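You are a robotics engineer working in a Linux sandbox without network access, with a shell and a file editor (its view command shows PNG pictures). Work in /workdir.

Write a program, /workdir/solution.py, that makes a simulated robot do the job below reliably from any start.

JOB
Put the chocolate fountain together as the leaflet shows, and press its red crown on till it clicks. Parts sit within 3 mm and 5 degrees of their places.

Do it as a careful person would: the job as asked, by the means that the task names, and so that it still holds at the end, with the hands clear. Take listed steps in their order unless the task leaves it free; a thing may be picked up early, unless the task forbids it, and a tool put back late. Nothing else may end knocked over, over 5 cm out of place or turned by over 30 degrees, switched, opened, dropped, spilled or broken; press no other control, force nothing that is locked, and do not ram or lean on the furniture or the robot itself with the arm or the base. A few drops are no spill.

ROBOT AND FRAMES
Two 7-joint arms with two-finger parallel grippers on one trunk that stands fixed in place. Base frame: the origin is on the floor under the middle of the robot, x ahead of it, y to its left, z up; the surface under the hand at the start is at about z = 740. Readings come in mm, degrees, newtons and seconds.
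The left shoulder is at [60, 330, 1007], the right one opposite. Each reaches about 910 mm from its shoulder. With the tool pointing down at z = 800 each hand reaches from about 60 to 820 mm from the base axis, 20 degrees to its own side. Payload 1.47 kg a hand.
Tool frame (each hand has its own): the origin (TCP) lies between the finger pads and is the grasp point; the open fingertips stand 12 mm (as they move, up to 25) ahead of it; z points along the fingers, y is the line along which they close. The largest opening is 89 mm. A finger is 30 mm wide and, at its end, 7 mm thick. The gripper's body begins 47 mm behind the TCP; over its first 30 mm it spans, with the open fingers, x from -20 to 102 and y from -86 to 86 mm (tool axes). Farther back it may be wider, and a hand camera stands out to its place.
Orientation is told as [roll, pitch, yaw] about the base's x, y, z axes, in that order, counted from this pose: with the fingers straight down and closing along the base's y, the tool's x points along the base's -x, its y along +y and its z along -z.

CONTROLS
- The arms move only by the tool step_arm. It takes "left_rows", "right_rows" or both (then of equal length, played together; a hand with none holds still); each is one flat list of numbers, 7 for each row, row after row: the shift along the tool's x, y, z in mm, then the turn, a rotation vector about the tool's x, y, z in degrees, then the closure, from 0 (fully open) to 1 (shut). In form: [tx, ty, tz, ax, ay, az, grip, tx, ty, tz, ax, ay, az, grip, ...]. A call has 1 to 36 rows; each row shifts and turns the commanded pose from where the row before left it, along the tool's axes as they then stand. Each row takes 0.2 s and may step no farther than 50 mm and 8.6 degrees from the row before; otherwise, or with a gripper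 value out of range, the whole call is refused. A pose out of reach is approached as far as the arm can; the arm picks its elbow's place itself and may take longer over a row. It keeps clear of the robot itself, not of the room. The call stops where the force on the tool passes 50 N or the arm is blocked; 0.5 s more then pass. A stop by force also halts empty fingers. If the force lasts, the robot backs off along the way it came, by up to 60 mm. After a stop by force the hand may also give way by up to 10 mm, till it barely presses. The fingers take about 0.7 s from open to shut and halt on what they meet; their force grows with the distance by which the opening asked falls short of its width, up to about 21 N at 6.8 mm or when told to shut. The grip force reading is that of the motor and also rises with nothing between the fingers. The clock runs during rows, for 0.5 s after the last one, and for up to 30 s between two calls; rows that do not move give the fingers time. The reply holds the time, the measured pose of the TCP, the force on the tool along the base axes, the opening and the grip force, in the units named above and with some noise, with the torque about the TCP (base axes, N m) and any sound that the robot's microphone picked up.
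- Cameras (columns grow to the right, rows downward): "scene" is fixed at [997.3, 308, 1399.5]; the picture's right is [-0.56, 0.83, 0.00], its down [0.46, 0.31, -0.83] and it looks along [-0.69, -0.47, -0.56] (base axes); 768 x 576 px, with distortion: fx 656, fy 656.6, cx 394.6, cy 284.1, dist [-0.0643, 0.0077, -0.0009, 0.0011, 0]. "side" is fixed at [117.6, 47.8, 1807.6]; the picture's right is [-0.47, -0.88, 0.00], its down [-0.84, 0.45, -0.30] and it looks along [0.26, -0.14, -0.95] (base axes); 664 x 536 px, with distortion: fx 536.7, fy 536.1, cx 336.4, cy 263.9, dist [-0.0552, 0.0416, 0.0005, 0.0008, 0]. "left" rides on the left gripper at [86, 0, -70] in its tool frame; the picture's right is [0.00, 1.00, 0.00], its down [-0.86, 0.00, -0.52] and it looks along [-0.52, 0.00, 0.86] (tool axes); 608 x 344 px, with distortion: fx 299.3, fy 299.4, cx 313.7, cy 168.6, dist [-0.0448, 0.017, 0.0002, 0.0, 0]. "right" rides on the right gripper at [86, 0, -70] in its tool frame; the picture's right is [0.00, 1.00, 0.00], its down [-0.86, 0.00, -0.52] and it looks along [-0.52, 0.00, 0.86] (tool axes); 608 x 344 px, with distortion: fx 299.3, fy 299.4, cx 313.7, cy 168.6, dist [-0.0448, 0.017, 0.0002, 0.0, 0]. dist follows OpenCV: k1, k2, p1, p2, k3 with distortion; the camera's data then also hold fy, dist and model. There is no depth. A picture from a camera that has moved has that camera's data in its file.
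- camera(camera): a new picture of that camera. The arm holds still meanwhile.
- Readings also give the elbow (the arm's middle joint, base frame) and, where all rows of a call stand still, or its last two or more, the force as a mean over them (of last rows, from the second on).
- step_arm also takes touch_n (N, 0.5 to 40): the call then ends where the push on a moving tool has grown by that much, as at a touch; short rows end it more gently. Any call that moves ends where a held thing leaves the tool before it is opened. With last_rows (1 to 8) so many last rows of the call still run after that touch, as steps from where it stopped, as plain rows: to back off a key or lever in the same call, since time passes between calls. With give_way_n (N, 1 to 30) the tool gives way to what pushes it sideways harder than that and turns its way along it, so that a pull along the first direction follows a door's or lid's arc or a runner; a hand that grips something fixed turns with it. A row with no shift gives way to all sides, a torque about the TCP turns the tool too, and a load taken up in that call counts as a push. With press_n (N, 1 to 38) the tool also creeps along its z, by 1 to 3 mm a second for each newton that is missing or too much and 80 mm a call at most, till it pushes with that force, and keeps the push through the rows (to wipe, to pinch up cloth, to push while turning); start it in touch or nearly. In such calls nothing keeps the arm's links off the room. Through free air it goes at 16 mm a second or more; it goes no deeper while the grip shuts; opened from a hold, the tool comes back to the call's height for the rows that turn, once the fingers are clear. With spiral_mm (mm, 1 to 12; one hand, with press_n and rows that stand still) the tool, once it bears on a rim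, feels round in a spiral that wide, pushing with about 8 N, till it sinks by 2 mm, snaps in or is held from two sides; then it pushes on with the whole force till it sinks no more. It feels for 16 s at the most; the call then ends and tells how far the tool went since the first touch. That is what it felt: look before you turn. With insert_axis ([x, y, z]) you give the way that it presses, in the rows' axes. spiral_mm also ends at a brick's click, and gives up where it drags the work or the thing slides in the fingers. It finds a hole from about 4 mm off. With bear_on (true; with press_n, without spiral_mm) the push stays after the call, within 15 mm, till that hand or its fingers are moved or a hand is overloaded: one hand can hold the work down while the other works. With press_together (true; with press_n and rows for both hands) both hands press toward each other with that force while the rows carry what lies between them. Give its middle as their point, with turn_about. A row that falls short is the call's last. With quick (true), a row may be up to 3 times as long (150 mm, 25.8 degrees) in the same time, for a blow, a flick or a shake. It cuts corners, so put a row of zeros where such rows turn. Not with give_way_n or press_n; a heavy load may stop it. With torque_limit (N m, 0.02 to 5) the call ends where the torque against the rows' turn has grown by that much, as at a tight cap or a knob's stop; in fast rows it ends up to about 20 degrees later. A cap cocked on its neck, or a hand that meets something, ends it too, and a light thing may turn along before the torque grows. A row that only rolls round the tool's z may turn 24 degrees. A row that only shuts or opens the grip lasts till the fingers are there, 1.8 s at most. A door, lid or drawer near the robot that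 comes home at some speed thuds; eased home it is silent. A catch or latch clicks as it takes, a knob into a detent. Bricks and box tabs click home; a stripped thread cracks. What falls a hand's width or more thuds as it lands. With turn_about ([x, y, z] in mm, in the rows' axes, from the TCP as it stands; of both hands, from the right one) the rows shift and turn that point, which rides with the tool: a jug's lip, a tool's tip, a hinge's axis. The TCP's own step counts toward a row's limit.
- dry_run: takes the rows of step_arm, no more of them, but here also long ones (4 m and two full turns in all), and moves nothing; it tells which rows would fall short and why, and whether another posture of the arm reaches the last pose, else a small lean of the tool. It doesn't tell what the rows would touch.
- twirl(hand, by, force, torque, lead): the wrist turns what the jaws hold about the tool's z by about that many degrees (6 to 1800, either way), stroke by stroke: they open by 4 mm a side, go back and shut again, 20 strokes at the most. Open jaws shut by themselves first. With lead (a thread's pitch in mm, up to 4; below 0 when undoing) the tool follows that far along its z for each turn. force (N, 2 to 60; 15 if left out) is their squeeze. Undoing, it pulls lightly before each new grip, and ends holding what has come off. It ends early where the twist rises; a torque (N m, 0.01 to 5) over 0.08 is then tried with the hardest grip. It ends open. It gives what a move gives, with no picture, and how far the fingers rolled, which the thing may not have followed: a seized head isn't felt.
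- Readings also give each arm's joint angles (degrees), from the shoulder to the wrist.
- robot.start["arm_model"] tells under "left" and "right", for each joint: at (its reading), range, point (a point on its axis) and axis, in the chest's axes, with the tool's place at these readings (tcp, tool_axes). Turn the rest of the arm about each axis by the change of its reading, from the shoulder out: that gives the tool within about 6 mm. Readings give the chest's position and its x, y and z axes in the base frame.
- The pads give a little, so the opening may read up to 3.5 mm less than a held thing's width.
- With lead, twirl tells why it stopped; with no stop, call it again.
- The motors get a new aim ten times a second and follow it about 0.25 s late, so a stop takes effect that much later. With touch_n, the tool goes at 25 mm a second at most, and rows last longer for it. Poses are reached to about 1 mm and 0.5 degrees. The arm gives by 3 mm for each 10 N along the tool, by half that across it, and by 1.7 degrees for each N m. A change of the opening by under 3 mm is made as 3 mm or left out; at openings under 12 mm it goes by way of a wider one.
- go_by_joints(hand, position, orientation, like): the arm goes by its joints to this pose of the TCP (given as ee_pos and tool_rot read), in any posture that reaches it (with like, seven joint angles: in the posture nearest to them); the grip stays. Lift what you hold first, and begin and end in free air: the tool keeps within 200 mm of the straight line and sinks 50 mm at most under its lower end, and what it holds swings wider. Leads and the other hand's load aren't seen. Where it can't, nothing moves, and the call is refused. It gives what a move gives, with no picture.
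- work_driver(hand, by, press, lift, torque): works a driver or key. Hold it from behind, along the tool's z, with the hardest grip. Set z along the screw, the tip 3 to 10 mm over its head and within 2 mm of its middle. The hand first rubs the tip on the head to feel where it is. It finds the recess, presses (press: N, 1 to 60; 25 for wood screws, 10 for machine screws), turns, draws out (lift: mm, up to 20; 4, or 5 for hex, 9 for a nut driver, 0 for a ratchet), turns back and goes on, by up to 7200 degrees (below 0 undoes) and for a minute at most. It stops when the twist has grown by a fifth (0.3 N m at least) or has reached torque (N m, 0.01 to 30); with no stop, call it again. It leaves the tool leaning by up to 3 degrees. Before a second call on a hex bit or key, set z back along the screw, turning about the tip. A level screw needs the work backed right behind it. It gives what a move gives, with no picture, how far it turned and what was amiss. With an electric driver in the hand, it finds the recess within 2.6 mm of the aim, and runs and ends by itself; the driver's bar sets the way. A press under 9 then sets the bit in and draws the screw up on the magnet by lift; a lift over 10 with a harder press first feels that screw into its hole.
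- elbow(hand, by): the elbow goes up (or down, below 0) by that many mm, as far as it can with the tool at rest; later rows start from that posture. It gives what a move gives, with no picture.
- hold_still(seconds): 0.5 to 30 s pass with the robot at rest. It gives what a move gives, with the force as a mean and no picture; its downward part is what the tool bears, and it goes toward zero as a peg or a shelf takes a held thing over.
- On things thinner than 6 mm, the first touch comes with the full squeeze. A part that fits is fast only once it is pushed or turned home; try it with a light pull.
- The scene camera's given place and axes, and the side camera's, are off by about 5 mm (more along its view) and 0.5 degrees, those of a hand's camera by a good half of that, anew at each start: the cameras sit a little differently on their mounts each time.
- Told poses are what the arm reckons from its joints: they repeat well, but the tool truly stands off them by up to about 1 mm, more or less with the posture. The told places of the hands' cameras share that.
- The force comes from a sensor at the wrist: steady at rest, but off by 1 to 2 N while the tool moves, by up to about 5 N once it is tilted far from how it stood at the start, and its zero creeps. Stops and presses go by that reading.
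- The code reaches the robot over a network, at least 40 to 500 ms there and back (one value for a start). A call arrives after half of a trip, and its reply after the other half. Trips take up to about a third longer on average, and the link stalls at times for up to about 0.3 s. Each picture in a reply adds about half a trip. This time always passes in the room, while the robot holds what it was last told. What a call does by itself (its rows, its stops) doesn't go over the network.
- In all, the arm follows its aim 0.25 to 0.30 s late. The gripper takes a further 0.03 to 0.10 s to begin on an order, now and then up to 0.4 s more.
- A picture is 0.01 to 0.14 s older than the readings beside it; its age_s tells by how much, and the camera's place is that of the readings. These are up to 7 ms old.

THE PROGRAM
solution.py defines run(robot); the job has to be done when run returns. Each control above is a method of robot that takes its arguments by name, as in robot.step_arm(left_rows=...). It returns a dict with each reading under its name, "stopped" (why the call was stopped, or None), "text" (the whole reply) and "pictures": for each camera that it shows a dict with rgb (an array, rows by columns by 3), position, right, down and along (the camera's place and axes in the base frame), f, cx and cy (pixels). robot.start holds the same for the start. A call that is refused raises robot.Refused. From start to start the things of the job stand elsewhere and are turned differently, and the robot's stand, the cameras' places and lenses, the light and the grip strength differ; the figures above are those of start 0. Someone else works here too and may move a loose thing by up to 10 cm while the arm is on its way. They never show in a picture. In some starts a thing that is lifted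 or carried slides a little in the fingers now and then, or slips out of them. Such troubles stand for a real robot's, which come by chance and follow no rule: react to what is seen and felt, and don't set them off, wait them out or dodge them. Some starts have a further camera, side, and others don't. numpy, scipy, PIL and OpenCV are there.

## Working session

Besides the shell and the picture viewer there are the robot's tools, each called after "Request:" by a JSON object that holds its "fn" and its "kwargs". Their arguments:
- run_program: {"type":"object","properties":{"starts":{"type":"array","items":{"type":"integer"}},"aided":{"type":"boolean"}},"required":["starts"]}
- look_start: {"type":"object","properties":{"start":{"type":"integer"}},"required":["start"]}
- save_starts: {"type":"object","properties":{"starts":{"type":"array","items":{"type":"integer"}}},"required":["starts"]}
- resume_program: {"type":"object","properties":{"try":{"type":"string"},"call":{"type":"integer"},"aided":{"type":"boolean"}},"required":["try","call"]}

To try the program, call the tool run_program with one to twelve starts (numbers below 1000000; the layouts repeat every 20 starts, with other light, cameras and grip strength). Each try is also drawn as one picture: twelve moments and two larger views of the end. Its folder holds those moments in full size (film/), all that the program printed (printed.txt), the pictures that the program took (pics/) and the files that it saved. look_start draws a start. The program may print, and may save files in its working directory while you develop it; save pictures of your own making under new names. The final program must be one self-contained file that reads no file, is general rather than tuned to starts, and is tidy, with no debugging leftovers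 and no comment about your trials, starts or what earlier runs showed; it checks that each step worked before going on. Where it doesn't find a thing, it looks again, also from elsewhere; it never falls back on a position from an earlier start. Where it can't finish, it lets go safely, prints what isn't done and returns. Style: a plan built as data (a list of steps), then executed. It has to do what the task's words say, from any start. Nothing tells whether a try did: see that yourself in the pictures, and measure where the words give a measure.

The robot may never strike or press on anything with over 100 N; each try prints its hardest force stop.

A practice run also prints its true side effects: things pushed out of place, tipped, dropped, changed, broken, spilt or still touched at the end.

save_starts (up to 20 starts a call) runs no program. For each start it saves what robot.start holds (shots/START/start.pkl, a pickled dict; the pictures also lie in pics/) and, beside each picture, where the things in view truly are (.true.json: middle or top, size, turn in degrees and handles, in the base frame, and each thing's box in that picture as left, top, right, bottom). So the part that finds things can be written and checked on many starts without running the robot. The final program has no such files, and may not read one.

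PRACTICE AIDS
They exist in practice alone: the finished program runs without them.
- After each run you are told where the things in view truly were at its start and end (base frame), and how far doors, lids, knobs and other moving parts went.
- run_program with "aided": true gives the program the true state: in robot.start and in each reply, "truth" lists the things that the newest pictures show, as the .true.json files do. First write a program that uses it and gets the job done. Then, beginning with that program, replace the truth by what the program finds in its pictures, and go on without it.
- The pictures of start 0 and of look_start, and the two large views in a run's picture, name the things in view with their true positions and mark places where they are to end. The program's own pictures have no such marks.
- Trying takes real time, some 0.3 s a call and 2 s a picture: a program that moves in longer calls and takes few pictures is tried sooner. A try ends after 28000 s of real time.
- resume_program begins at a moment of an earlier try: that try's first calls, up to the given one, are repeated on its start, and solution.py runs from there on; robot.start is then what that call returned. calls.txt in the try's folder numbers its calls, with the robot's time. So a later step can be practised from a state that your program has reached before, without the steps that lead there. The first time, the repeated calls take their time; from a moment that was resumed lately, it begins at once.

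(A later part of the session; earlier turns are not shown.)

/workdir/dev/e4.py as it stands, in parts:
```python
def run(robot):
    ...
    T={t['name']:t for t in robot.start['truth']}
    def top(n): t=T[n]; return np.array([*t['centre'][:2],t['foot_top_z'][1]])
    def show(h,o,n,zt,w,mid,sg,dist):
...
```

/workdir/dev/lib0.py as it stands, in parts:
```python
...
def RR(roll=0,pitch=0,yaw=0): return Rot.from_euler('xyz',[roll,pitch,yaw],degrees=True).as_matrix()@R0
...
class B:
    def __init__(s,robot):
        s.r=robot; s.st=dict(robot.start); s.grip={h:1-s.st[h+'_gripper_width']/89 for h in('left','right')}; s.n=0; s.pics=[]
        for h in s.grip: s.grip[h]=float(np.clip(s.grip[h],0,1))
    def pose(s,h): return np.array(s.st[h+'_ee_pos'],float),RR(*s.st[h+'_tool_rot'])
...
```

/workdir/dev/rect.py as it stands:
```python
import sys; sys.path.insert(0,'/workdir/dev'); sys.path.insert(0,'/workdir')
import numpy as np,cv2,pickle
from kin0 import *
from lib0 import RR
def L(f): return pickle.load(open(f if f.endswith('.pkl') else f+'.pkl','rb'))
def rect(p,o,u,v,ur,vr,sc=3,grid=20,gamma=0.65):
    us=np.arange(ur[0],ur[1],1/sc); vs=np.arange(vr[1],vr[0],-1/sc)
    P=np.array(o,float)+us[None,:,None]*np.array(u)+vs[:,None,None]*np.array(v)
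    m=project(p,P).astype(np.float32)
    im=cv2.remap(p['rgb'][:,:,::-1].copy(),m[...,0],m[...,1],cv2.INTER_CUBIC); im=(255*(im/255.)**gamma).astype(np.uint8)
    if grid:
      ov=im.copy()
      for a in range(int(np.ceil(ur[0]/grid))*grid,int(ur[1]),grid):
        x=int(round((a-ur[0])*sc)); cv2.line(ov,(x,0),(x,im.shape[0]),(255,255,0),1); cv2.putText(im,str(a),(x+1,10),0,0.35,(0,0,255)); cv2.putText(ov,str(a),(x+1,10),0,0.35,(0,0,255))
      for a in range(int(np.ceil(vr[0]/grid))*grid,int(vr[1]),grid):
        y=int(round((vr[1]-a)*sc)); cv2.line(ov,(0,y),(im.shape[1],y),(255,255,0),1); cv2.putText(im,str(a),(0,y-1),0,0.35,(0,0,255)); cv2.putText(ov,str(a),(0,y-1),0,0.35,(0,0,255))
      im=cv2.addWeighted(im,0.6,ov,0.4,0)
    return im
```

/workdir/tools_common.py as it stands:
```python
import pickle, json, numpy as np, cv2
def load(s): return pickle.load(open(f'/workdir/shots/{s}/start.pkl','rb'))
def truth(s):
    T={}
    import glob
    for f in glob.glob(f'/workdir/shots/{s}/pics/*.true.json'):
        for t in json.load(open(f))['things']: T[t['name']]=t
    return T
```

Request:
{"fn": "run_program", "kwargs": {"starts": [13], "aided": true}}

```text
start 13: the program ran to its end; ended at 78 s after 66 calls; force stops 0; side effects: none; picture: runs/007_start13/film.png
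truly, at the start (base frame, mm): fountain base middle [364.0, 15.0, 789.0], turned -179.0 degrees; fountain basin middle [361.0, 215.0, 758.0], turned 8.0 degrees; fountain auger middle [606.0, 154.0, 827.0], turned -75.0 degrees; fountain tower middle [543.0, 63.0, 820.0], turned -107.0 degrees; large fountain tier middle [342.0, -200.0, 757.0], turned -94.0 degrees; middle fountain tier middle [373.0, -361.0, 755.0], turned 162.0 degrees; small fountain tier middle [509.0, -39.0, 754.0], turned -167.0 degrees; auger guide middle [509.0, -393.0, 756.0], turned 32.0 degrees; fountain crown middle [492.0, -162.0, 755.0], turned -134.0 degrees; drying peg middle [606.0, 154.0, 752.0], turned -75.0 degrees; fountain leaflet middle [722.0, -222.0, 873.0], turned -90.0 degrees
truly, at the end (base frame, mm): fountain base middle [364.0, 15.0, 789.0], turned -179.0 degrees; fountain basin middle [361.0, 215.0, 758.0], turned 8.0 degrees; fountain auger middle [606.0, 154.0, 827.0], turned -75.0 degrees; fountain tower middle [543.0, 63.0, 820.0], turned -107.0 degrees; large fountain tier middle [342.0, -200.0, 757.0], turned -94.0 degrees; middle fountain tier middle [373.0, -361.0, 755.0], turned 162.0 degrees; small fountain tier middle [509.0, -39.0, 754.0], turned -167.0 degrees; auger guide middle [509.0, -393.0, 756.0], turned 32.0 degrees; fountain crown middle [492.0, -162.0, 755.0], turned -134.0 degrees; drying peg middle [606.0, 154.0, 752.0], turned -75.0 degrees; fountain leaflet middle [722.0, -222.0, 873.0], turned -90.0 degrees
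 degrees about the base axes)
34 left go [ 334.4 -220.8 1000. ] -> [382.0, -174.0, 950.4] [-8.3, -37.1, -145.3] F [8.6, 1.2, -12.7] T [-0.26, 1.42, -0.03] w 88.9 0.0 stop None []
35 left go [ 334.4 -220.8  836.4] -> [382.0, -174.0, 950.4] [-8.3, -37.1, -145.3] F [8.6, 1.1, -12.7] T [-0.25, 1.41, -0.04] w 88.9 0.2 stop None []
37 left go [ 334.4 -220.8 1000. ] -> [382.0, -174.0, 950.4] [-8.2, -37.1, -145.3] F [8.5, 1.1, -12.6] T [-0.24, 1.4, -0.04] w 88.9 0.1 stop None []
[-100.5, -81.5, 73.5, 67.2, 117.4, 138.1, 59.5]
every row is in reach
38 left go [ 575.8  179.3 1000. ] -> [573.4, 176.6, 1016.7] [2.0, -31.8, -41.5] F [0.0, 0.1, 0.0] T [-0.01, 0.0, -0.02] w 88.9 0.2 stop None []
39 left go [575.8 179.3 834.5] -> [575.4, 179.7, 835.0] [0.0, -30.2, -40.0] F [0.6, -0.1, 0.6] T [0.06, 0.11, -0.02] w 88.9 0.0 stop None []
41 left go [ 575.8  179.3 1000. ] -> [576.3, 178.8, 1000.7] [0.1, -29.7, -39.9] F [0.7, 0.1, 0.6] T [0.02, 0.12, -0.05] w 88.9 0.0 stop None []
[-98.7, -86.0, 61.4, 120.8, 101.8, 106.1, 106.1]
every row is in reach
42 left go [ 557.   195.1 1000. ] -> [557.3, 194.4, 999.6] [0.1, 0.1, -39.8] F [0.6, -0.3, 0.6] T [0.04, 0.08, 0.0] w 88.9 0.0 stop None []
43 left go [557.  195.1 948.2] -> [557.0, 195.8, 947.5] [0.0, 0.1, -39.9] F [0.1, -0.6, 0.4] T [0.07, -0.01, -0.01] w 88.9 0.1 stop None []
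45 left go [ 557.   195.1 1000. ] -> [556.5, 195.2, 1000.4] [-0.1, -0.3, -40.3] F [0.2, 0.0, 0.1] T [0.0, 0.03, 0.0] w 88.9 0.2 stop None []
[-110.0, -83.6, 59.4, 96.1, 79.5, 119.4, 109.1]
every row is in reach
46 left go [ 347.7  226.2 1000. ] -> [348.0, 225.2, 1000.1] [0.1, -0.4, -40.0] F [0.3, 0.0, 0.4] T [-0.01, 0.03, 0.0] w 88.9 0.1 stop None []
47 left go [347.7 226.2 861.2] -> [346.6, 227.7, 860.9] [0.2, 0.6, -40.0] F [0.1, -0.5, 0.7] T [0.07, 0.01, -0.01] w 88.9 0.2 stop None []
49 left go [ 347.7  226.2 1000. ] -> [347.6, 226.5, 1000.9] [-0.2, -0.2, -39.9] F [0.1, 0.5, 0.4] T [-0.07, 0.01, 0.0] w 88.9 0.0 stop None []
[-75.1, -85.4, 48.1, 135.0, 54.9, 114.6, 100.5]
every row is in reach
50 left go [ 379.3  215.  1000. ] -> [379.4, 214.9, 999.8] [0.4, 20.2, 0.1] F [0.5, 0.2, 0.0] T [-0.04, 0.05, 0.01] w 88.9 0.0 stop None []
51 left go [379.3 215.  861. ] -> [379.4, 214.2, 860.2] [-0.1, 19.9, -0.2] F [0.3, 0.2, 0.4] T [-0.03, 0.01, 0.01] w 88.9 0.1 stop None []
53 left go [ 379.3  215.  1000. ] -> [379.2, 215.4, 1000.4] [-0.5, 19.8, 0.1] F [0.4, 0.1, 0.2] T [-0.02, 0.03, 0.01] w 88.9 0.0 stop None []
[-94.7, -81.0, 57.8, 113.4, 52.7, 130.5, 136.6]
```

```bash
cd /workdir; python3 -c "
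import sys; sys.path.insert(0,'dev')
from rect import *
def side(f,c,ur,vr,sc=6):
    p=L(f); c=np.array([*c,740.]); d=c-p['position']; d[2]=0; d/=np.linalg.norm(d); print(f,p['position'],np.linalg.norm(c-p['position']))
    return rect(p,c,[d[1],-d[0],0],[0,0,1],ur,vr,sc,10)
d='runs/007_start13/'
a=side(d+'base0',(364,15),(-90,90),(-30,110),5)
b=side(d+'smalltier0',(509,-39),(-50,50),(-25,45),5)
c=side('runs/003_start7/largetier_low',(351,-177),(-70,70),(-25,45),5)
e=side(d+'auger0',(606,154),(-40,40),(-25,45),5)
b=np.hstack([b,e]); c=np.pad(c,((0,0),(0,200),(0,0)))
cv2.imwrite('/tmp/a.png',np.hstack([a,np.vstack([b,c])]))
"
```

```text
runs/007_start13/base0 [329.  216.9 838.6] 227.39958223356527
runs/007_start13/smalltier0 [345.3 -10.8 828.8] 188.35702800798273
runs/003_start7/largetier_low [ 243.9 -176.9  835. ] 143.16221568556418
runs/007_start13/auger0 [491.  250.1 852.2] 187.21391508111788
```

View /tmp/a.png

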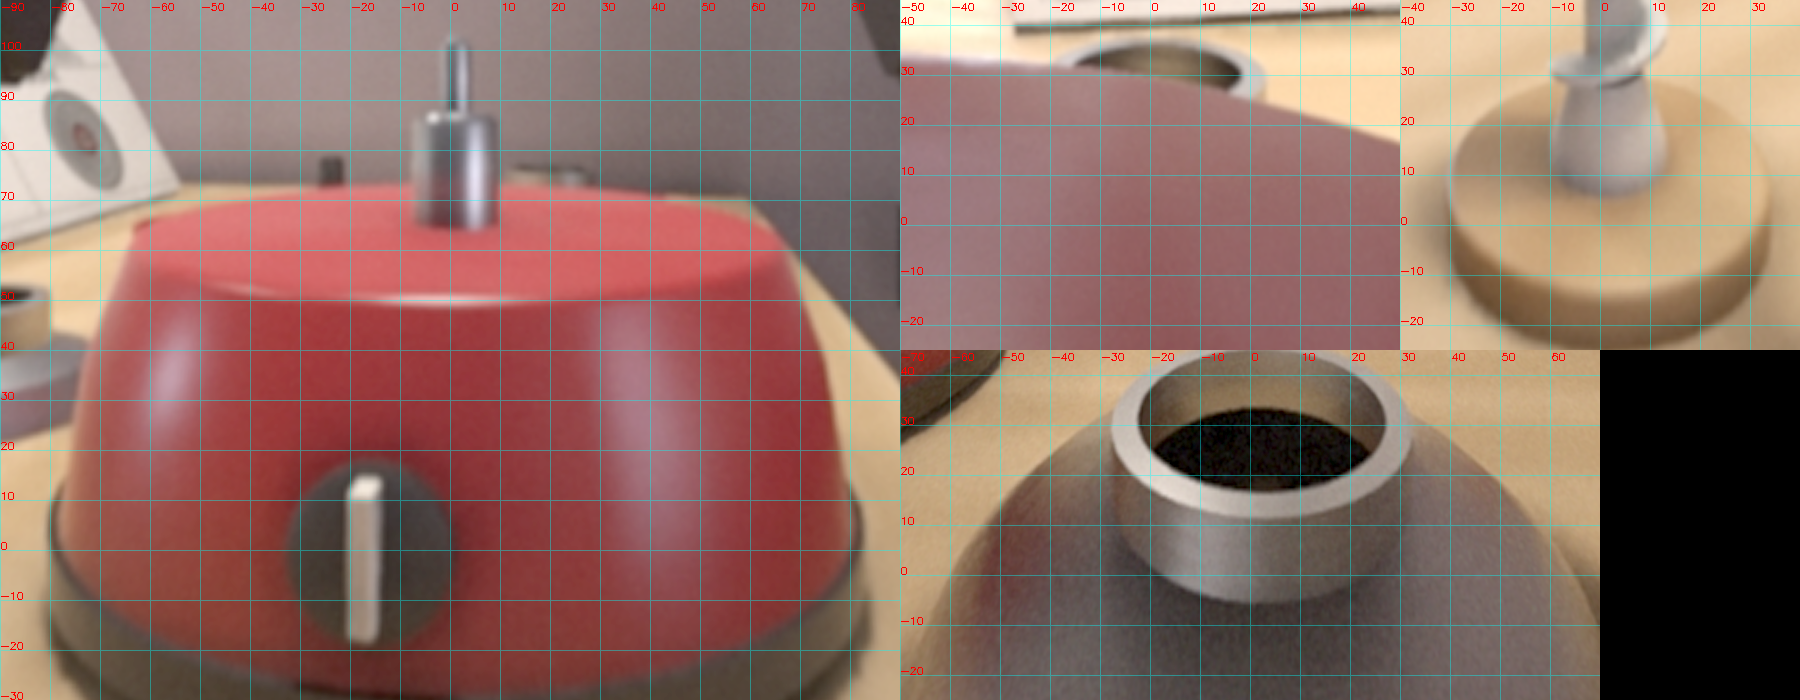

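```bash
cd /workdir; mkdir -p src; python3 -c "
import sys; sys.path.insert(0,'dev')
from rect import *; from tools_common import *
o=[]
for s in range(20):
  d=load(s)
  for h in('left','right'):
    p=d['pictures'][h]; R=RR(*d[h+'_tool_rot']); o.append([*(R.T@(p['position']-d[h+'_ee_pos'])),*(R.T@p['along']),*(R.T@p['right']),p['f'],p['cx'],p['cy'],p['dist'][0]])
o=np.array(o); print(o.mean(0).round(4),o.std(0).round(4))
"
cat > src/a_head.py <<'E'
"""Puts the chocolate fountain together and presses its crown on.

Every part is a solid of revolution, found by fitting its outline to the edges in the hand cameras' pictures.
The arms' postures and ways are planned against a model of the table, the wall, the leaflet and the parts.
Lengths are in mm, forces in N, angles in degrees unless a name says otherwise.
"""
import itertools
from dataclasses import dataclass

import cv2
import numpy as np
from scipy.sparse.csgraph import dijkstra
from scipy.spatial.transform import Rotation

E
cat > src/b_geom.py <<'E'
# ---------------------------------------------------------------------------------------------------- geometry

HANDS = ("left", "right")
TABLE_Z = 740.0
TABLE_WIDTH = 880.0
UP = np.array([0.0, 0.0, 1.0])
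TOOL_DOWN = np.diag([-1.0, 1.0, -1.0])
FULL_OPENING = 89.0
PAD_HALF_WIDTH = 15.0
CAMERA_AT = np.array([86.0, 0.0, -70.0])
CAMERA_AXES = np.array([[0.0, 1.0, 0.0], [-0.8562, 0.0, -0.5166], [-0.5166, 0.0, 0.8562]]).T


def turn(vector):
    """The rotation matrix of a rotation vector in degrees."""
    return Rotation.from_rotvec(vector, degrees=True).as_matrix()


def turn_vector(matrix):
    return Rotation.from_matrix(matrix).as_rotvec(degrees=True)


def tool_axes(pitch, yaw, roll=0.0):
    return Rotation.from_euler("xyz", [roll, pitch, yaw], degrees=True).as_matrix() @ TOOL_DOWN


def unit(vectors):
    return vectors / np.maximum(np.linalg.norm(vectors, axis=-1, keepdims=True), 1e-9)


def grid(*ranges):
    return np.stack(np.meshgrid(*ranges, indexing="ij"), -1).reshape(-1, len(ranges)).astype(float)


def span(reach, step):
    return np.arange(-int(reach / step), int(reach / step) + 1) * step


def fingertip(opening):
    """How far the fingertips stand ahead of the TCP."""
    return np.sqrt(55.0 ** 2 - (opening / 2 - 9.0) ** 2) - 30.0


@dataclass
class Pose:
    p: np.ndarray
    R: np.ndarray

    def __matmul__(self, other):
        return Pose(self.p + self.R @ other.p, self.R @ other.R)

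    def inverse(self):
        return Pose(-self.R.T @ self.p, self.R.T)

    def shifted(self, by):
        return Pose(self.p + by, self.R)

    def outward(self, points):
        return points @ self.R.T + self.p

    def inward(self, points):
        return (points - self.p) @ self.R

    @property
    def axis(self):
        return self.R[:, 2]

    @property
    def lean(self):
        return np.degrees(np.arccos(np.clip(self.R[2, 2], -1, 1)))


def upright(x, y, z=TABLE_Z):
    return Pose(np.array([x, y, z], float), np.eye(3))


E
cat > src/c_shapes.py <<'E'
# ------------------------------------------------------------------------------------------------------- parts

def ring(radius, height, angles):
    return np.stack(np.broadcast_arrays(radius * np.cos(angles), radius * np.sin(angles), height), -1)


class Shape:
    """A solid of revolution. Each loop runs anticlockwise in (radius, height); a third number marks a crease.

    bulk: cylinders (radius, bottom, top) that enclose it. helix: (radius, bottom, top, pitch) of a screw flight.
    """

    def __init__(self, colour, loops, bulk, helix=None):
        self.colour, self.bulk, self.helix = colour, np.array(bulk, float), helix
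        corners = [np.array([corner[:2] for corner in loop], float) for loop in loops]
        self.crease = np.array([len(corner) > 2 for loop in loops for corner in loop])
        self.start = np.vstack(corners)
        self.run = np.vstack([np.roll(c, -1, 0) - c for c in corners])
        self.normal = unit(self.run[:, ::-1] * [1, -1])
        self.normal_before = unit(np.vstack([c - np.roll(c, 1, 0) for c in corners])[:, ::-1] * [1, -1])
        self.radius, self.height = self.bulk[:, 0].max(), self.bulk[:, 2].max()

    def edges(self, eye, spacing):
        """Points and tangents of the creases and contours seen from the eye, and probes just off the surface."""
        found = []
        distance, bearing = np.hypot(eye[0], eye[1]) + 1e-6, np.arctan2(eye[1], eye[0])
        for (r, z), run, normal, before, crease in zip(self.start, self.run, self.normal, self.normal_before,
                                                       self.crease):
            if r > 1:
                angles = np.linspace(0, 2 * np.pi, int(np.clip(2 * np.pi * r / spacing, 10, 100)), endpoint=False)
                sight = np.stack([distance * np.cos(angles - bearing) - r, np.full_like(angles, eye[2] - z)], -1)
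                facing, faced = sight @ normal > 0, sight @ before > 0
                angles = angles[(facing | faced) if crease else (facing != faced)]
                off = 0.4 * unit(normal + before)
                found.append((ring(r, z, angles), ring(1, 0, angles + np.pi / 2), ring(r + off[0], z + off[1], angles)))
            length = np.hypot(*run)
            if normal[0] > 0.1 and length > 3:
                cosine = (normal[0] * r + normal[1] * (z - eye[2])) / (normal[0] * distance)
                if abs(cosine) < 0.95:
                    foreshortened = length * distance / np.hypot(distance, eye[2] - z)
                    count = int(np.clip(foreshortened / spacing, 1, 30))
                    share, sign = grid((np.arange(count) + 0.5) / count, [-1, 1]).T
                    angles, rs, zs = bearing + sign * np.arccos(cosine), r + share * run[0], z + share * run[1]
                    found.append((ring(rs, zs, angles), ring(*run / length, angles),
                                  ring(rs + 0.4 * normal[0], zs + 0.4 * normal[1], angles)))
        if self.helix:
            radius, bottom, top, pitch = self.helix
            angles = np.arange(0, 2 * np.pi * (top - bottom) / pitch, max(spacing / radius, 0.3))
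            angles = angles[np.cos(angles - bearing) > -0.3]
            points = ring(radius, bottom + angles * pitch / (2 * np.pi), angles)
            found.append((points, unit(ring(radius, pitch / (2 * np.pi), angles + np.pi / 2)), points))
        return [np.vstack(column) for column in zip(*found)]

    def skin(self, eye):
        """Points spread over the surface that faces the eye."""
        length = np.hypot(*self.run.T)
        area = np.cumsum(length * (self.start[:, 0] + self.run[:, 0] / 2))
        count = np.arange(160)
        side = np.searchsorted(area, (count + 0.5) / 160 * area[-1])
        r, z = (self.start[side] + self.run[side] * (0.2 + 0.6 * (count * 0.755 % 1))[:, None]
                + 0.4 * self.normal[side]).T
        points = ring(r, z, count * 2.4)
        return points[np.sum(ring(*self.normal[side].T, count * 2.4) * unit(eye - points), 1) > 0.15]

    def hides(self, points, eye):
        """Which of the points lie behind this solid."""
        sight = eye - points
        rise = np.where(np.abs(self.run[:, 1]) < 0.05, 0.05, self.run[:, 1])
        slope = self.run[:, 0] / rise
        r0, dr = self.start[:, 0] + slope * (points[:, 2:] - self.start[:, 1]), slope * sight[:, 2:]
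        a = np.sum(sight[:, :2] ** 2, 1)[:, None] - dr ** 2
        b = np.sum(sight[:, :2] * points[:, :2], 1)[:, None] - r0 * dr
        c = np.sum(points[:, :2] ** 2, 1)[:, None] - r0 ** 2
        hidden = np.zeros(len(points), bool)
        with np.errstate(invalid="ignore", divide="ignore"):
            root = np.sqrt(b * b - a * c)
            for t in ((-b - root) / a, (-b + root) / a):
                share = (points[:, 2:] + t * sight[:, 2:] - self.start[:, 1]) / rise
                hidden |= np.any((t > 0) & (t < 1) & (share >= 0) & (share <= 1), 1)
        return hidden

    def distance(self, points):
        """Distance from the enclosing cylinders, below zero inside."""
        r, z = np.hypot(points[..., 0], points[..., 1])[..., None], points[..., 2:]
        side, end = r - self.bulk[:, 0], np.maximum(self.bulk[:, 1] - z, z - self.bulk[:, 2])
        outside = np.hypot(np.maximum(side, 0), np.maximum(end, 0))
        return np.min(outside + np.minimum(np.maximum(side, end), 0), -1)


E
cat > src/d_parts.py <<'E'
C = "crease"
SHAPES = {
    "base": Shape("red", [[(0, 0), (76, 0, C), (76, 6, C), (74, 6), (69, 40), (62, 64, C), (8, 64, C), (8, 83),
                           (6.5, 85, C), (2.8, 85), (2.8, 97.5), (1.8, 99), (0, 99)]],
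                  [(84, 0, 42), (69, 42, 64), (8, 64, 85), (3, 85, 99)]),
    "basin": Shape("grey", [[(10, 0), (58, 0), (72, 9), (80, 23), (80, 37, C), (77, 37, C), (77, 24), (70, 11),
                             (57, 3), (12.3, 3, C), (12.3, 19), (10.8, 21, C), (8.7, 21, C), (8.7, 1.3)]],
                   [(72, 0, 10), (80, 10, 37)]),
    "auger": Shape("grey", [[(3.5, 0), (11.8, 0, C), (11.8, 4), (7.5, 16), (5, 16), (5, 139), (3, 139), (3, 152),
                             (1.5, 154), (0, 154), (0, 14), (3.5, 14)]],
                   [(12, 0, 139), (3, 139, 154)], helix=(11.8, 12, 138, 17.5)),
    "tower": Shape("grey", [[(14, 0), (25.5, 0, C), (25.5, 60, C), (22, 60, C), (22, 94, C), (19.3, 94, C),
                             (19.3, 128, C), (16.5, 128, C), (16.5, 160, C), (13, 160, C), (13, 1)]],
                   [(25.5, 0, 60), (22, 60, 94), (19.3, 94, 128), (16.5, 128, 160)]),
    "large tier": Shape("grey", [[(58, 0, C), (54, 9), (43, 17), (27.5, 22, C), (27.5, 34, C), (22.9, 34, C),
                                  (22.9, 22, C), (41, 14), (51, 7), (55, 0)]],
                        [(58, 0, 12), (45, 12, 21), (28, 21, 34)]),
    "middle tier": Shape("grey", [[(48, 0, C), (44.5, 8), (36, 15), (24.7, 19, C), (24.7, 31, C), (20, 31, C),
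                                   (20, 19, C), (34, 12), (42, 6), (45, 0)]],
                         [(48, 0, 11), (38, 11, 18), (25, 18, 31)]),
    "small tier": Shape("grey", [[(38, 0, C), (33, 10, C), (21.7, 16, C), (21.7, 28, C), (17.3, 28, C),
                                  (17.3, 16, C), (31, 8), (35, 0)]],
                        [(38, 0, 12), (22, 12, 28)]),
    "crown": Shape("red", [[(18, 0), (20, 0, C), (20, 10, C), (28, 14, C), (28, 30, C), (25, 30, C), (25, 14, C),
                            (13, 14, C), (13, 10), (16.7, 10), (16.7, 1)]],
                   [(20, 0, 10), (28, 10, 30)]),
    "guide": Shape("grey", [[(20, 0, C), (24, 0, C), (24, 4, C), (20, 4, C)],
                            [(4, 0), (7.5, 0), (7.5, 31.5), (6, 33, C), (0, 33), (0, 20), (4, 20)]],
                   [(24, 0, 4), (7.5, 4, 33)]),
    "peg": Shape("wood", [[(0, 0), (32, 0, C), (32, 10, C), (0, 10)]], [(32, 0, 10), (3, 10, 24)]),
}


class Body:
    """A part and where it is; the pose's origin is the middle of its bottom."""

    def __init__(self, name, pose):
        self.name, self.shape, self.pose = name, SHAPES[name], pose

    @property
    def middle(self):
        return self.pose.p + self.pose.axis * self.shape.height / 2

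    @property
    def top(self):
        return self.pose.p + self.pose.axis * self.shape.height


E
cat > src/e_vision.py <<'E'
# ------------------------------------------------------------------------------------------------------ vision

def ramp(value, low, high):
    return np.clip((value - low) / (high - low), 0, 1).astype(np.float32)


class View:
    """An undistorted picture with its camera, its edges and its colour classes."""

    def __init__(self, picture, hand=None, opening=FULL_OPENING, mounts=None):
        self.hand, self.opening, self.mounts = hand, opening, mounts
        axes = np.array([picture["right"], picture["down"], picture["along"]], float).T
        self.told = Pose(np.array(picture["position"], float), Rotation.from_matrix(axes).as_matrix())
        self.tool = self.told @ Pose(CAMERA_AT, CAMERA_AXES).inverse()
        self.offset = np.zeros(3)
        self.focal = np.array([picture["f"], picture.get("fy", picture["f"])])
        self.centre = np.array([picture["cx"], picture["cy"]])
        self.size = np.array(picture["rgb"].shape[1::-1])
        lens = np.array([[self.focal[0], 0, self.centre[0]], [0, self.focal[1], self.centre[1]], [0, 0, 1]])
        maps = cv2.initUndistortRectifyMap(lens, np.array(picture.get("dist", np.zeros(5)), float), None, lens,
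                                           tuple(map(int, self.size)), cv2.CV_32FC1)
        rgb = cv2.remap(picture["rgb"].astype(np.float32), *maps, cv2.INTER_CUBIC, borderMode=cv2.BORDER_REPLICATE)
        self.rgb = cv2.GaussianBlur(np.maximum(rgb, 0), (0, 0), 0.6)
        log = np.log(cv2.GaussianBlur(self.rgb, (0, 0), 0.6) + 20)
        slope = cv2.Sobel(log, cv2.CV_32F, 1, 0, scale=1 / 8) + 1j * cv2.Sobel(log, cv2.CV_32F, 0, 1, scale=1 / 8)
        doubled = np.sum(slope ** 2, -1)
        self.edge = (doubled / (np.sum(np.abs(slope) ** 2, -1) + 0.045 ** 2)).astype(np.complex64)
        redness, yellowness = log[..., 0] - log[..., 1], log[..., 1] - log[..., 2]
        woody = (yellowness > 0.15) & (redness < 0.45)
        wood = np.median(yellowness[woody]) if woody.mean() > 0.03 else 0.38
        yellow, red = ramp(yellowness, wood - 0.24, wood - 0.12), ramp(redness - yellowness, 0.15, 0.35)
        self.colour = {"wood": yellow * (1 - red), "red": red, "grey": (1 - yellow) * (1 - red)}

    @property
    def camera(self):
        """The told pose, corrected by what is known of the camera's mount."""
        return (self.told @ self.mounts[self.hand] if self.hand else self.told).shifted(self.offset)

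    def project(self, points):
        local = self.camera.inward(points)
        return local[..., :2] / np.maximum(local[..., 2:], 1.0) * self.focal + self.centre

    def inside(self, pixels, border=3):
        return np.all((pixels > border) & (pixels < self.size - 1 - border), -1)

    def read(self, layer, pixels):
        column, row = np.moveaxis(np.clip(pixels + 0.5, 0, self.size - 1).astype(np.int32), -1, 0)
        return layer[row, column]

    def behind_fingers(self, points):
        if not self.hand:
            return np.zeros(points.shape[:-1], bool)
        return behind_fingers(self.tool.inward(points), self.tool.inward(self.camera.p), self.opening)

    def unhidden(self, points, bodies):
        eye = self.camera.p
        return ~(self.behind_fingers(points) | behind_bodies(points, eye, bodies))

    def edges(self, body, others, pixels_apart):
        """The body's unhidden edge points and their unit normals in the picture."""
        eye = body.pose.inward(self.camera.p)
        spacing = pixels_apart * np.linalg.norm(self.camera.p - body.middle) / self.focal[0]
        points, tangents, probes = body.shape.edges(eye, spacing)
        seen = self.unhidden(body.pose.outward(probes), {body, *others})
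        points, tangents = body.pose.outward(points[seen]), tangents[seen] @ body.pose.R.T
        along = unit(self.project(points + 0.1 * tangents) - self.project(points))
        return points, along[:, ::-1] * [1, -1]

    def tally(self, body, others, shifts, pixels_apart=6):
        """For each shift of the body: sums and counts of its edge support and of its colour support."""
        points, normals = self.edges(body, others, pixels_apart)
        skin = body.pose.outward(body.shape.skin(body.pose.inward(self.camera.p)))
        skin = skin[self.unhidden(skin, {body, *others})]
        pixels = self.project(points + shifts[:, None])
        inside = self.inside(pixels)
        support = (self.read(self.edge, pixels) * (normals[:, 0] - 1j * normals[:, 1]) ** 2).real
        pixels = self.project(skin + shifts[:, None])
        painted = self.inside(pixels)
        colour = self.read(self.colour[body.shape.colour], pixels)
        return np.array([np.sum(support * inside, 1), inside.sum(1), np.sum(colour * painted, 1), painted.sum(1)])

    def misses(self, pixels, normals, reach):
        """How far along its normal the best edge near each pixel lies, and how much that is to be trusted."""
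        steps = np.arange(-reach - 1, reach + 1.01, 0.5)
        line = pixels[:, None] + steps[:, None] * normals[:, None]
        along = (normals[:, ::-1] * [1, -1])[:, None]
        profile = sum(cv2.remap(self.rgb, (line + side * along).astype(np.float32), None, cv2.INTER_CUBIC)
                      for side in (-1.2, 0, 1.2)) / 3
        slope = np.linalg.norm(profile[:, 2:] - profile[:, :-2], axis=-1)
        contrast = slope / (profile[:, 1:-1].mean(-1) + 30)
        peak = (slope[:, 1:-1] >= slope[:, :-2]) & (slope[:, 1:-1] > slope[:, 2:])
        trust = peak * contrast[:, 1:-1] ** 2 / (contrast[:, 1:-1] ** 2 + 0.06 ** 2)
        best = np.argmax(trust * np.exp(-(steps[2:-2] / reach) ** 2), 1)
        rows = np.arange(len(pixels))
        low, mid, high = (slope[rows, best + k] for k in range(3))
        between = np.clip(0.25 * (high - low) / np.maximum(2 * mid - low - high, 1e-6), -0.25, 0.25)
        return steps[2:-2][best] + between, trust[rows, best]


def behind_fingers(points, eye, opening):
    """Which points the fingers hide; all in the tool's frame."""
    sight = eye - points
    sight = np.where(np.abs(sight) < 1e-6, 1e-6, sight)
    hidden = np.zeros(points.shape[:-1], bool)
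    for side in (-1, 1):
        one = (np.array([-17, side * (opening / 2 - 0.7), -45]) - points) / sight
        other = (np.array([17, side * (opening / 2 + 17), fingertip(opening) + 1.5]) - points) / sight
        hidden |= np.maximum(np.minimum(one, other).max(-1), 0) < np.minimum(np.maximum(one, other).min(-1), 1)
    return hidden


def behind_bodies(points, eye, bodies):
    hidden = np.zeros(len(points), bool)
    sight = unit(points - eye)
    for body in bodies:
        near = np.linalg.norm(np.cross(sight, body.middle - eye), axis=1) < np.hypot(body.shape.radius,
                                                                                      body.shape.height / 2)
        if near.any():
            hidden[near] |= body.shape.hides(body.pose.inward(points[near]), body.pose.inward(eye))
    return hidden


def scores(views, bodies, others=(), shifts=np.zeros((1, 3)), pixels_apart=6):
    """How well the bodies, shifted together by each of the shifts, explain the pictures (0 to 1)."""
    edge, edges, colour, painted = sum(view.tally(body, [*bodies, *others], shifts, pixels_apart)
                                       for view in views for body in bodies)
    return edge / (edges + 12) * (0.3 + 0.7 * np.minimum(1.4 * colour / (painted + 1), 1))


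def fit(sightings, freedoms, others=(), calibrate=False, reaches=(4, 3, 2, 2, 1.5, 1.5)):
    """Moves bodies so that their edges lie on those in the pictures.

    sightings: pairs (view, body). freedoms: triples (bodies that move as one, frame, spreads), the spreads being
    the expected shifts and turns along the frame's axes, about its origin. With calibrate, the cameras' mounts
    and each picture's small error of place are fitted as well.
    """
    views = list(dict.fromkeys(view for view, _ in sightings)) if calibrate else []
    hands = [hand for hand in HANDS if any(view.hand == hand for view in views)]
    group = {body: k for k, (bodies, _, _) in enumerate(freedoms) for body in bodies}
    spreads = np.concatenate([spread for _, _, spread in freedoms] + [[3, 3, 3, 0.4, 0.4, 0.4]] * len(hands)
                             + [[0.4] * 3] * len(views))
    first_hand, first_view = 6 * len(freedoms), 6 * (len(freedoms) + len(hands))
    stiffness, total = 1 / np.maximum(spreads, 1e-4) ** 2, np.zeros(len(spreads))

    def leverage(points, pull, frame):
        return np.hstack([pull @ frame.R, np.radians(np.cross(points - frame.p, pull) @ frame.R)])

    for reach in reaches:
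        normal, wanted = np.diag(stiffness), -stiffness * total
        for view, body in sightings:
            points, normals = view.edges(body, [*group, *others], 4)
            pixels = view.project(points)
            inside = view.inside(pixels, reach + 3)
            if inside.sum() < 8:
                continue
            points, normals, pixels = points[inside], normals[inside], pixels[inside]
            miss, trust = view.misses(pixels, normals, reach)
            weight = trust / (1 + (miss / (0.35 * reach)) ** 2)
            weight *= min(1.0, 80 / (weight.sum() + 1e-9)) / 0.4 ** 2
            pull = np.stack([np.sum((view.project(points + 0.1 * axis) - pixels) * normals, 1) / 0.1
                             for axis in np.eye(3)], 1)
            rows = np.zeros((len(points), len(spreads)))
            k = group[body]
            rows[:, 6 * k:6 * k + 6] = leverage(points, pull, freedoms[k][1])
            if calibrate:
                h, v = first_hand + 6 * hands.index(view.hand), first_view + 3 * views.index(view)
                rows[:, h:h + 6], rows[:, v:v + 3] = -leverage(points, pull, view.camera), -pull
            normal += rows.T @ (rows * weight[:, None])
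            wanted += rows.T @ (miss * weight)
        change = np.linalg.solve(normal, wanted)
        total += change
        for k, (bodies, frame, _) in enumerate(freedoms):
            motion = frame @ Pose(change[6 * k:6 * k + 3], turn(change[6 * k + 3:6 * k + 6])) @ frame.inverse()
            for body in bodies:
                body.pose = motion @ body.pose
        for k, hand in enumerate(hands):
            step = change[first_hand + 6 * k:first_hand + 6 * k + 6]
            views[0].mounts[hand] = views[0].mounts[hand] @ Pose(step[:3], turn(step[3:]))
        for k, view in enumerate(views):
            view.offset = view.offset + change[first_view + 3 * k:first_view + 3 * k + 3]


E
cat > dev/build.sh <<'E'
#!/bin/bash
cd /workdir; cat src/*.py > dev/sol.py
E
chmod +x dev/build.sh; dev/build.sh
cat > dev/vis.py <<'E'
import sys; sys.path.insert(0,'/workdir/dev'); sys.path.insert(0,'/workdir')
from sol import *
import sol, pickle, json, glob
np.set_printoptions(precision=2,suppress=True,linewidth=170)
NAMES={'fountain base':'base','fountain basin':'basin','fountain auger':'auger','fountain tower':'tower','large fountain tier':'large tier','middle fountain tier':'middle tier','small fountain tier':'small tier','auger guide':'guide','fountain crown':'crown','drying peg':'peg'}
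def L(f): return pickle.load(open(f+'.pkl','rb'))
def newmounts(): return {h:Pose(np.zeros(3),np.eye(3)) for h in HANDS}
def truebodies(T):
    return {NAMES[n]:Body(NAMES[n],Pose(np.array([*t['centre'][:2],t['foot_top_z'][0]],float),turn([0,0,t['yaw']]))) for n,t in T.items() if n in NAMES}
def overlay(v,bodies,others=(),sc=3,box=None,size=None,gamma=0.7):
    pts=[v.project(v.edges(b,[*bodies,*others],4)[0]) for b in bodies]
    al=np.vstack(pts); al=al[v.inside(al)]
    if box is None:
        if len(al)==0: al=np.array([[0,0],v.size])
        c=(al.min(0)+al.max(0))/2; h=(al.max(0)-al.min(0)).max()/2+8; box=(c[0]-h,c[1]-h,c[0]+h,c[1]+h)
    if size: sc=size/(box[2]-box[0])
    M=np.array([[sc,0,-box[0]*sc],[0,sc,-box[1]*sc]])
    im=cv2.warpAffine((255*(np.clip(v.rgb,0,255)/255)**gamma).astype(np.uint8)[:,:,::-1],M,(int(round((box[2]-box[0])*sc)),int(round((box[3]-box[1])*sc))),flags=cv2.INTER_CUBIC)
    im=np.ascontiguousarray(im)
    for k,p in enumerate(pts):
        for u in p[v.inside(p)]: cv2.circle(im,tuple(int(x*8) for x in (u-box[:2])*sc),8,[(0,255,0),(255,255,0),(255,0,255),(0,255,255)][k%4],-1,cv2.LINE_AA,3)
    return im
def sheet(ims,out,cols=4):
    ims=list(ims)
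    while len(ims)%cols: ims.append(ims[0]*0)
    cv2.imwrite(out,np.vstack([np.hstack(ims[i:i+cols]) for i in range(0,len(ims),cols)]))
E
cat > dev/bundle.py <<'E'
from vis import *
from tools_common import truth
import os
runs={'003_start7':7,'004_start0':0,'007_start13':13}
S=[];FR=[];M={}
for run,s in runs.items():
    B=truebodies(truth(s)); m=newmounts(); M[run]=m; sg=[]
    for f in sorted(glob.glob(f'/workdir/runs/{run}/*.pkl')):
        n=os.path.basename(f)[:-4]
        if n.startswith(('grip','sc','sd','own')): continue
        p=L(f[:-4]); st=p['st']; h=min(HANDS,key=lambda h:abs(np.linalg.norm(p['position']-st[h+'_ee_pos'])-111))
        v=View(p,h,st[h+'_gripper_width'],m); v.name=run+n
        for b in B.values():
            if b.name in('auger',): continue
            if np.linalg.norm(b.middle-v.camera.p)>330: continue
            sh=grid(span(5,1),span(5,1),[0]); sc=scores([v],[b],B.values(),sh)
            t=v.tally(b,B.values(),np.zeros((1,3)))
            if t[1,0]>50 and sc.max()>0.25: sg.append((v,b))
    fr=[([b],Pose(b.pose.p,np.eye(3)),[.4,.4,0,0,0,0]) for b in B.values()]
    fit(sg,fr,calibrate=True,reaches=(9,8,6,5,4,3,2,2,1.5))
    print(run,len(sg),[(h,m[h].p,turn_vector(m[h].R)) for h in HANDS])
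    S.append((sg,B))
# profile refinement
T0={run:truebodies(truth(s)) for run,s in runs.items()}
def rebuild(sh,start):
    # same loops, new corners
    ends=[i+1 for i in range(len(sh.start)) if i+1==len(sh.start) or not np.allclose(sh.start[i]+sh.run[i],sh.start[i+1])]
    loops=[];a=0
    for e in ends: loops.append([tuple(start[i])+((1,) if sh.crease[i] else ()) for i in range(a,e)]); a=e
    sh.__init__(sh.colour,loops,sh.bulk,sh.helix); return ends
orig={n:s.start.copy() for n,s in SHAPES.items()}
for it,reach in enumerate((4,3,3,2,2,2,1.5,1.5)):
    for n,sh in SHAPES.items():
        if n=='auger': continue
        K=len(sh.start); ends=rebuild(sh,sh.start); nxt=np.arange(K)+1
        a=0
        for e in ends: nxt[e-1]=a; a=e
        H=np.eye(2*K)/1.5**2; g=-(sh.start-orig[n]).ravel()/1.5**2; cnt=np.zeros(K)
        for i in range(K):
            for c in (0,1):
                if orig[n][i,c]==0 or (c==1 and orig[n][i,1]==sh.height and n!='basin'): H[2*i+c,2*i+c]+=1e3; g[2*i+c]-=1e3*(sh.start[i,c]-orig[n][i,c])
                if orig[n][i,c]==orig[n][nxt[i],c]:
                    r=np.zeros(2*K); r[2*i+c]=1; r[2*nxt[i]+c]=-1; H+=np.outer(r,r)*300; g-=300*r*(r@sh.start.ravel())
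        for sg,B in S:
            for v,b in sg:
                if b.name!=n: continue
                P,N=v.edges(b,B.values(),4); u=v.project(P); ins=v.inside(u,reach+3); P,N,u=P[ins],N[ins],u[ins]
                if len(P)<5: continue
                miss,tr=v.misses(u,N,reach); w=tr/(1+(miss/(.35*reach))**2)/0.4**2*0.3
                l=b.pose.inward(P); rz=np.c_[np.hypot(l[:,0],l[:,1]),l[:,2]]
                t=np.clip(np.einsum('nkj,kj->nk',rz[:,None]-sh.start,sh.run)/np.sum(sh.run**2,1),0,1)
                k=np.argmin(np.linalg.norm(rz[:,None]-sh.start-t[...,None]*sh.run,axis=-1),1); t=t[np.arange(len(k)),k]
                rad=unit(l*[1,1,0])@b.pose.R.T
                d=[np.sum((v.project(P+0.1*a)-u)*N,1)/0.1 for a in (rad,b.pose.axis)]
                J=np.zeros((len(P),2*K)); ar=np.arange(len(P))
                for c in (0,1): J[ar,2*k+c]+=d[c]*(1-t); J[ar,2*nxt[k]+c]+=d[c]*t
                H+=J.T@(J*w[:,None]); g+=J.T@(miss*w); np.add.at(cnt,k,tr*(1-t)); np.add.at(cnt,nxt[k],tr*t)
        rebuild(sh,sh.start+np.linalg.solve(H,g).reshape(-1,2))
        if it==7: print(n,' '.join(f"({r:.1f},{z:.1f}{'*' if c else ''}|{int(q)})" for (r,z),c,q in zip(sh.start,sh.crease,cnt)))
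    for (sg,B),run in zip(S,runs):
        fit(sg,[([b],Pose(b.pose.p,np.eye(3)),[.4,.4,0,0,0,0]) for b in B.values()],calibrate=True,reaches=(reach,))
for (sg,B),run in zip(S,runs):
    print(run,[(h,M[run][h].p,turn_vector(M[run][h].R)) for h in HANDS]); print({n:(b.pose.p-T0[run][n].pose.p)[:2].round(1).tolist() for n,b in B.items()})
ims=[]
for n in ['base','basin','tower','large tier','middle tier','small tier','crown','guide']:
    c=[(v,b,B) for sg,B in S for v,b in sg if b.name==n and v.inside(v.project(b.middle),60)]; c.sort(key=lambda x:np.linalg.norm(x[0].camera.p-x[1].middle))
    v,b,B=c[1 if n in('base','basin') else 0]; ims.append(overlay(v,[b],B.values(),size=470))
sheet(ims,'/tmp/a.png')
E
cd dev; time python3 bundle.py
```

```text
[ 8.61719e+01 -5.98000e-02 -6.92364e+01 -5.17200e-01  2.00000e-04
  8.55900e-01  2.00000e-04  1.00000e+00 -1.00000e-04  2.99300e+02
  3.13700e+02  1.68600e+02 -4.48000e-02] [4.315e-01 4.607e-01 5.837e-01 9.000e-04 1.000e-03 5.000e-04 1.100e-03
 0.000e+00 9.000e-04 0.000e+00 0.000e+00 0.000e+00 0.000e+00]
003_start7 48 [('left', array([-1.62, -0.85, -1.59]), array([0.7 , 0.66, 0.01])), ('right', array([1.9 , 0.46, 5.59]), array([-0.18,  0.1 , -0.01]))]
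004_start0 19 [('left', array([0., 0., 0.]), array([0., 0., 0.])), ('right', array([-1.85, -2.01,  0.17]), array([-0.33,  0.34, -0.  ]))]
007_start13 21 [('left', array([ 4.61, -2.49,  2.59]), array([ 0.15, -0.92, -0.24])), ('right', array([0., 0., 0.]), array([0., 0., 0.]))]
base (-0.0,0.0|0) (75.7,0.0*|198) (75.7,5.4*|241) (75.5,5.4|64) (69.5,39.3|129) (61.9,63.0*|597) (8.4,63.0*|65) (8.4,83.8|70) (7.1,85.2*|79) (2.8,85.2|26) (2.8,97.3|22) (2.8,99.0|23) (0.0,99.0|0)
basin (10.0,0.0|0) (58.0,0.0|0) (72.0,9.0|0) (79.9,25.6|51) (80.0,37.0*|372) (76.7,37.1*|289) (76.7,24.0|0) (70.0,11.0|0) (57.0,5.7|0) (12.4,5.7*|72) (12.4,19.2|76) (10.5,21.7*|131) (9.3,21.7*|97) (9.3,1.7|27)
tower (14.0,0.0|0) (25.1,0.0*|67) (25.1,63.6*|158) (22.5,63.6*|101) (22.4,95.9*|150) (19.6,95.9*|101) (19.5,127.9*|133) (16.7,127.9*|98) (16.6,160.0*|160) (13.2,160.0*|97) (13.2,1.1|7)
large tier (59.0,0.0*|455) (56.3,6.8|304) (46.2,16.2|47) (27.6,22.1*|222) (27.6,34.0*|658) (23.1,34.0*|566) (23.1,20.6*|366) (41.0,14.0|0) (51.0,7.0|0) (57.7,0.0|9)
middle tier (49.2,0.0*|644) (46.1,6.6|261) (38.1,15.9|70) (24.5,19.0*|387) (24.6,31.0*|813) (20.1,31.0*|783) (20.2,17.7*|421) (34.0,12.0|0) (42.0,6.0|0) (44.7,0.0|15)
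small tier (39.3,0.0*|378) (33.5,11.4*|371) (21.7,16.3*|153) (21.7,28.0*|284) (17.1,28.0*|235) (17.1,14.9*|86) (31.0,8.0|0) (35.0,0.0|0)
crown (18.2,0.0|42) (19.6,0.0*|225) (19.6,9.8*|11) (27.5,13.2*|470) (27.6,30.0*|866) (24.7,29.9*|737) (24.9,13.7*|198) (13.0,13.6*|221) (13.0,9.2|91) (17.0,9.2|0) (17.0,1.7|14)
guide (20.0,0.0*|124) (23.6,0.0*|120) (23.8,3.8*|274) (20.0,3.8*|209) (4.0,-0.0|0) (7.8,-0.0|65) (7.8,29.0|57) (5.9,33.0*|54) (-0.0,33.0|0) (-0.0,20.0|0) (4.0,20.0|0)
peg (0.0,0.0|0) (31.8,0.0*|56) (31.8,9.7*|103) (-0.0,9.7|0)
003_start7 [('left', array([-1.09, -2.58, -1.99]), array([ 0.37,  0.42, -0.02])), ('right', array([2.27, 0.63, 6.33]), array([-0.23,  0.08, -0.09]))]
{'base': [0.1, -1.5], 'basin': [-1.4, -0.7], 'auger': [0.0, 0.0], 'tower': [-1.1, 0.7], 'large tier': [1.0, -0.7], 'middle tier': [1.4, 1.2], 'small tier': [-1.0, -0.5], 'guide': [1.1, 1.3], 'crown': [-0.4, 1.1], 'peg': [-0.3, -1.0]}
004_start0 [('left', array([0., 0., 0.]), array([0., 0., 0.])), ('right', array([-0.75, -0.69, -0.55]), array([ 0.19, -0.07, -0.22]))]
{'base': [0.0, 0.0], 'basin': [0.0, 0.0], 'auger': [0.0, 0.0], 'tower': [0.0, 0.0], 'large tier': [1.0, 0.6], 'middle tier': [1.3, -0.7], 'small tier': [0.3, 0.2], 'guide': [-1.5, 1.3], 'crown': [-1.1, -1.5], 'peg': [0.0, 0.0]}
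007_start13 [('left', array([ 3.8 , -2.66,  2.96]), array([ 0.12, -0.76, -0.03])), ('right', array([0., 0., 0.]), array([0., 0., 0.]))]
{'base': [-0.3, 0.2], 'basin': [-0.8, -0.2], 'auger': [0.0, 0.0], 'tower': [0.0, 0.0], 'large tier': [0.4, -0.6], 'middle tier': [-1.2, 1.7], 'small tier': [-0.2, -0.3], 'guide': [0.0, 0.0], 'crown': [-0.6, 0.3], 'peg': [0.9, -0.9]}
real	0m9.748s
user	0m14.742s
sys	0m0.516s
```

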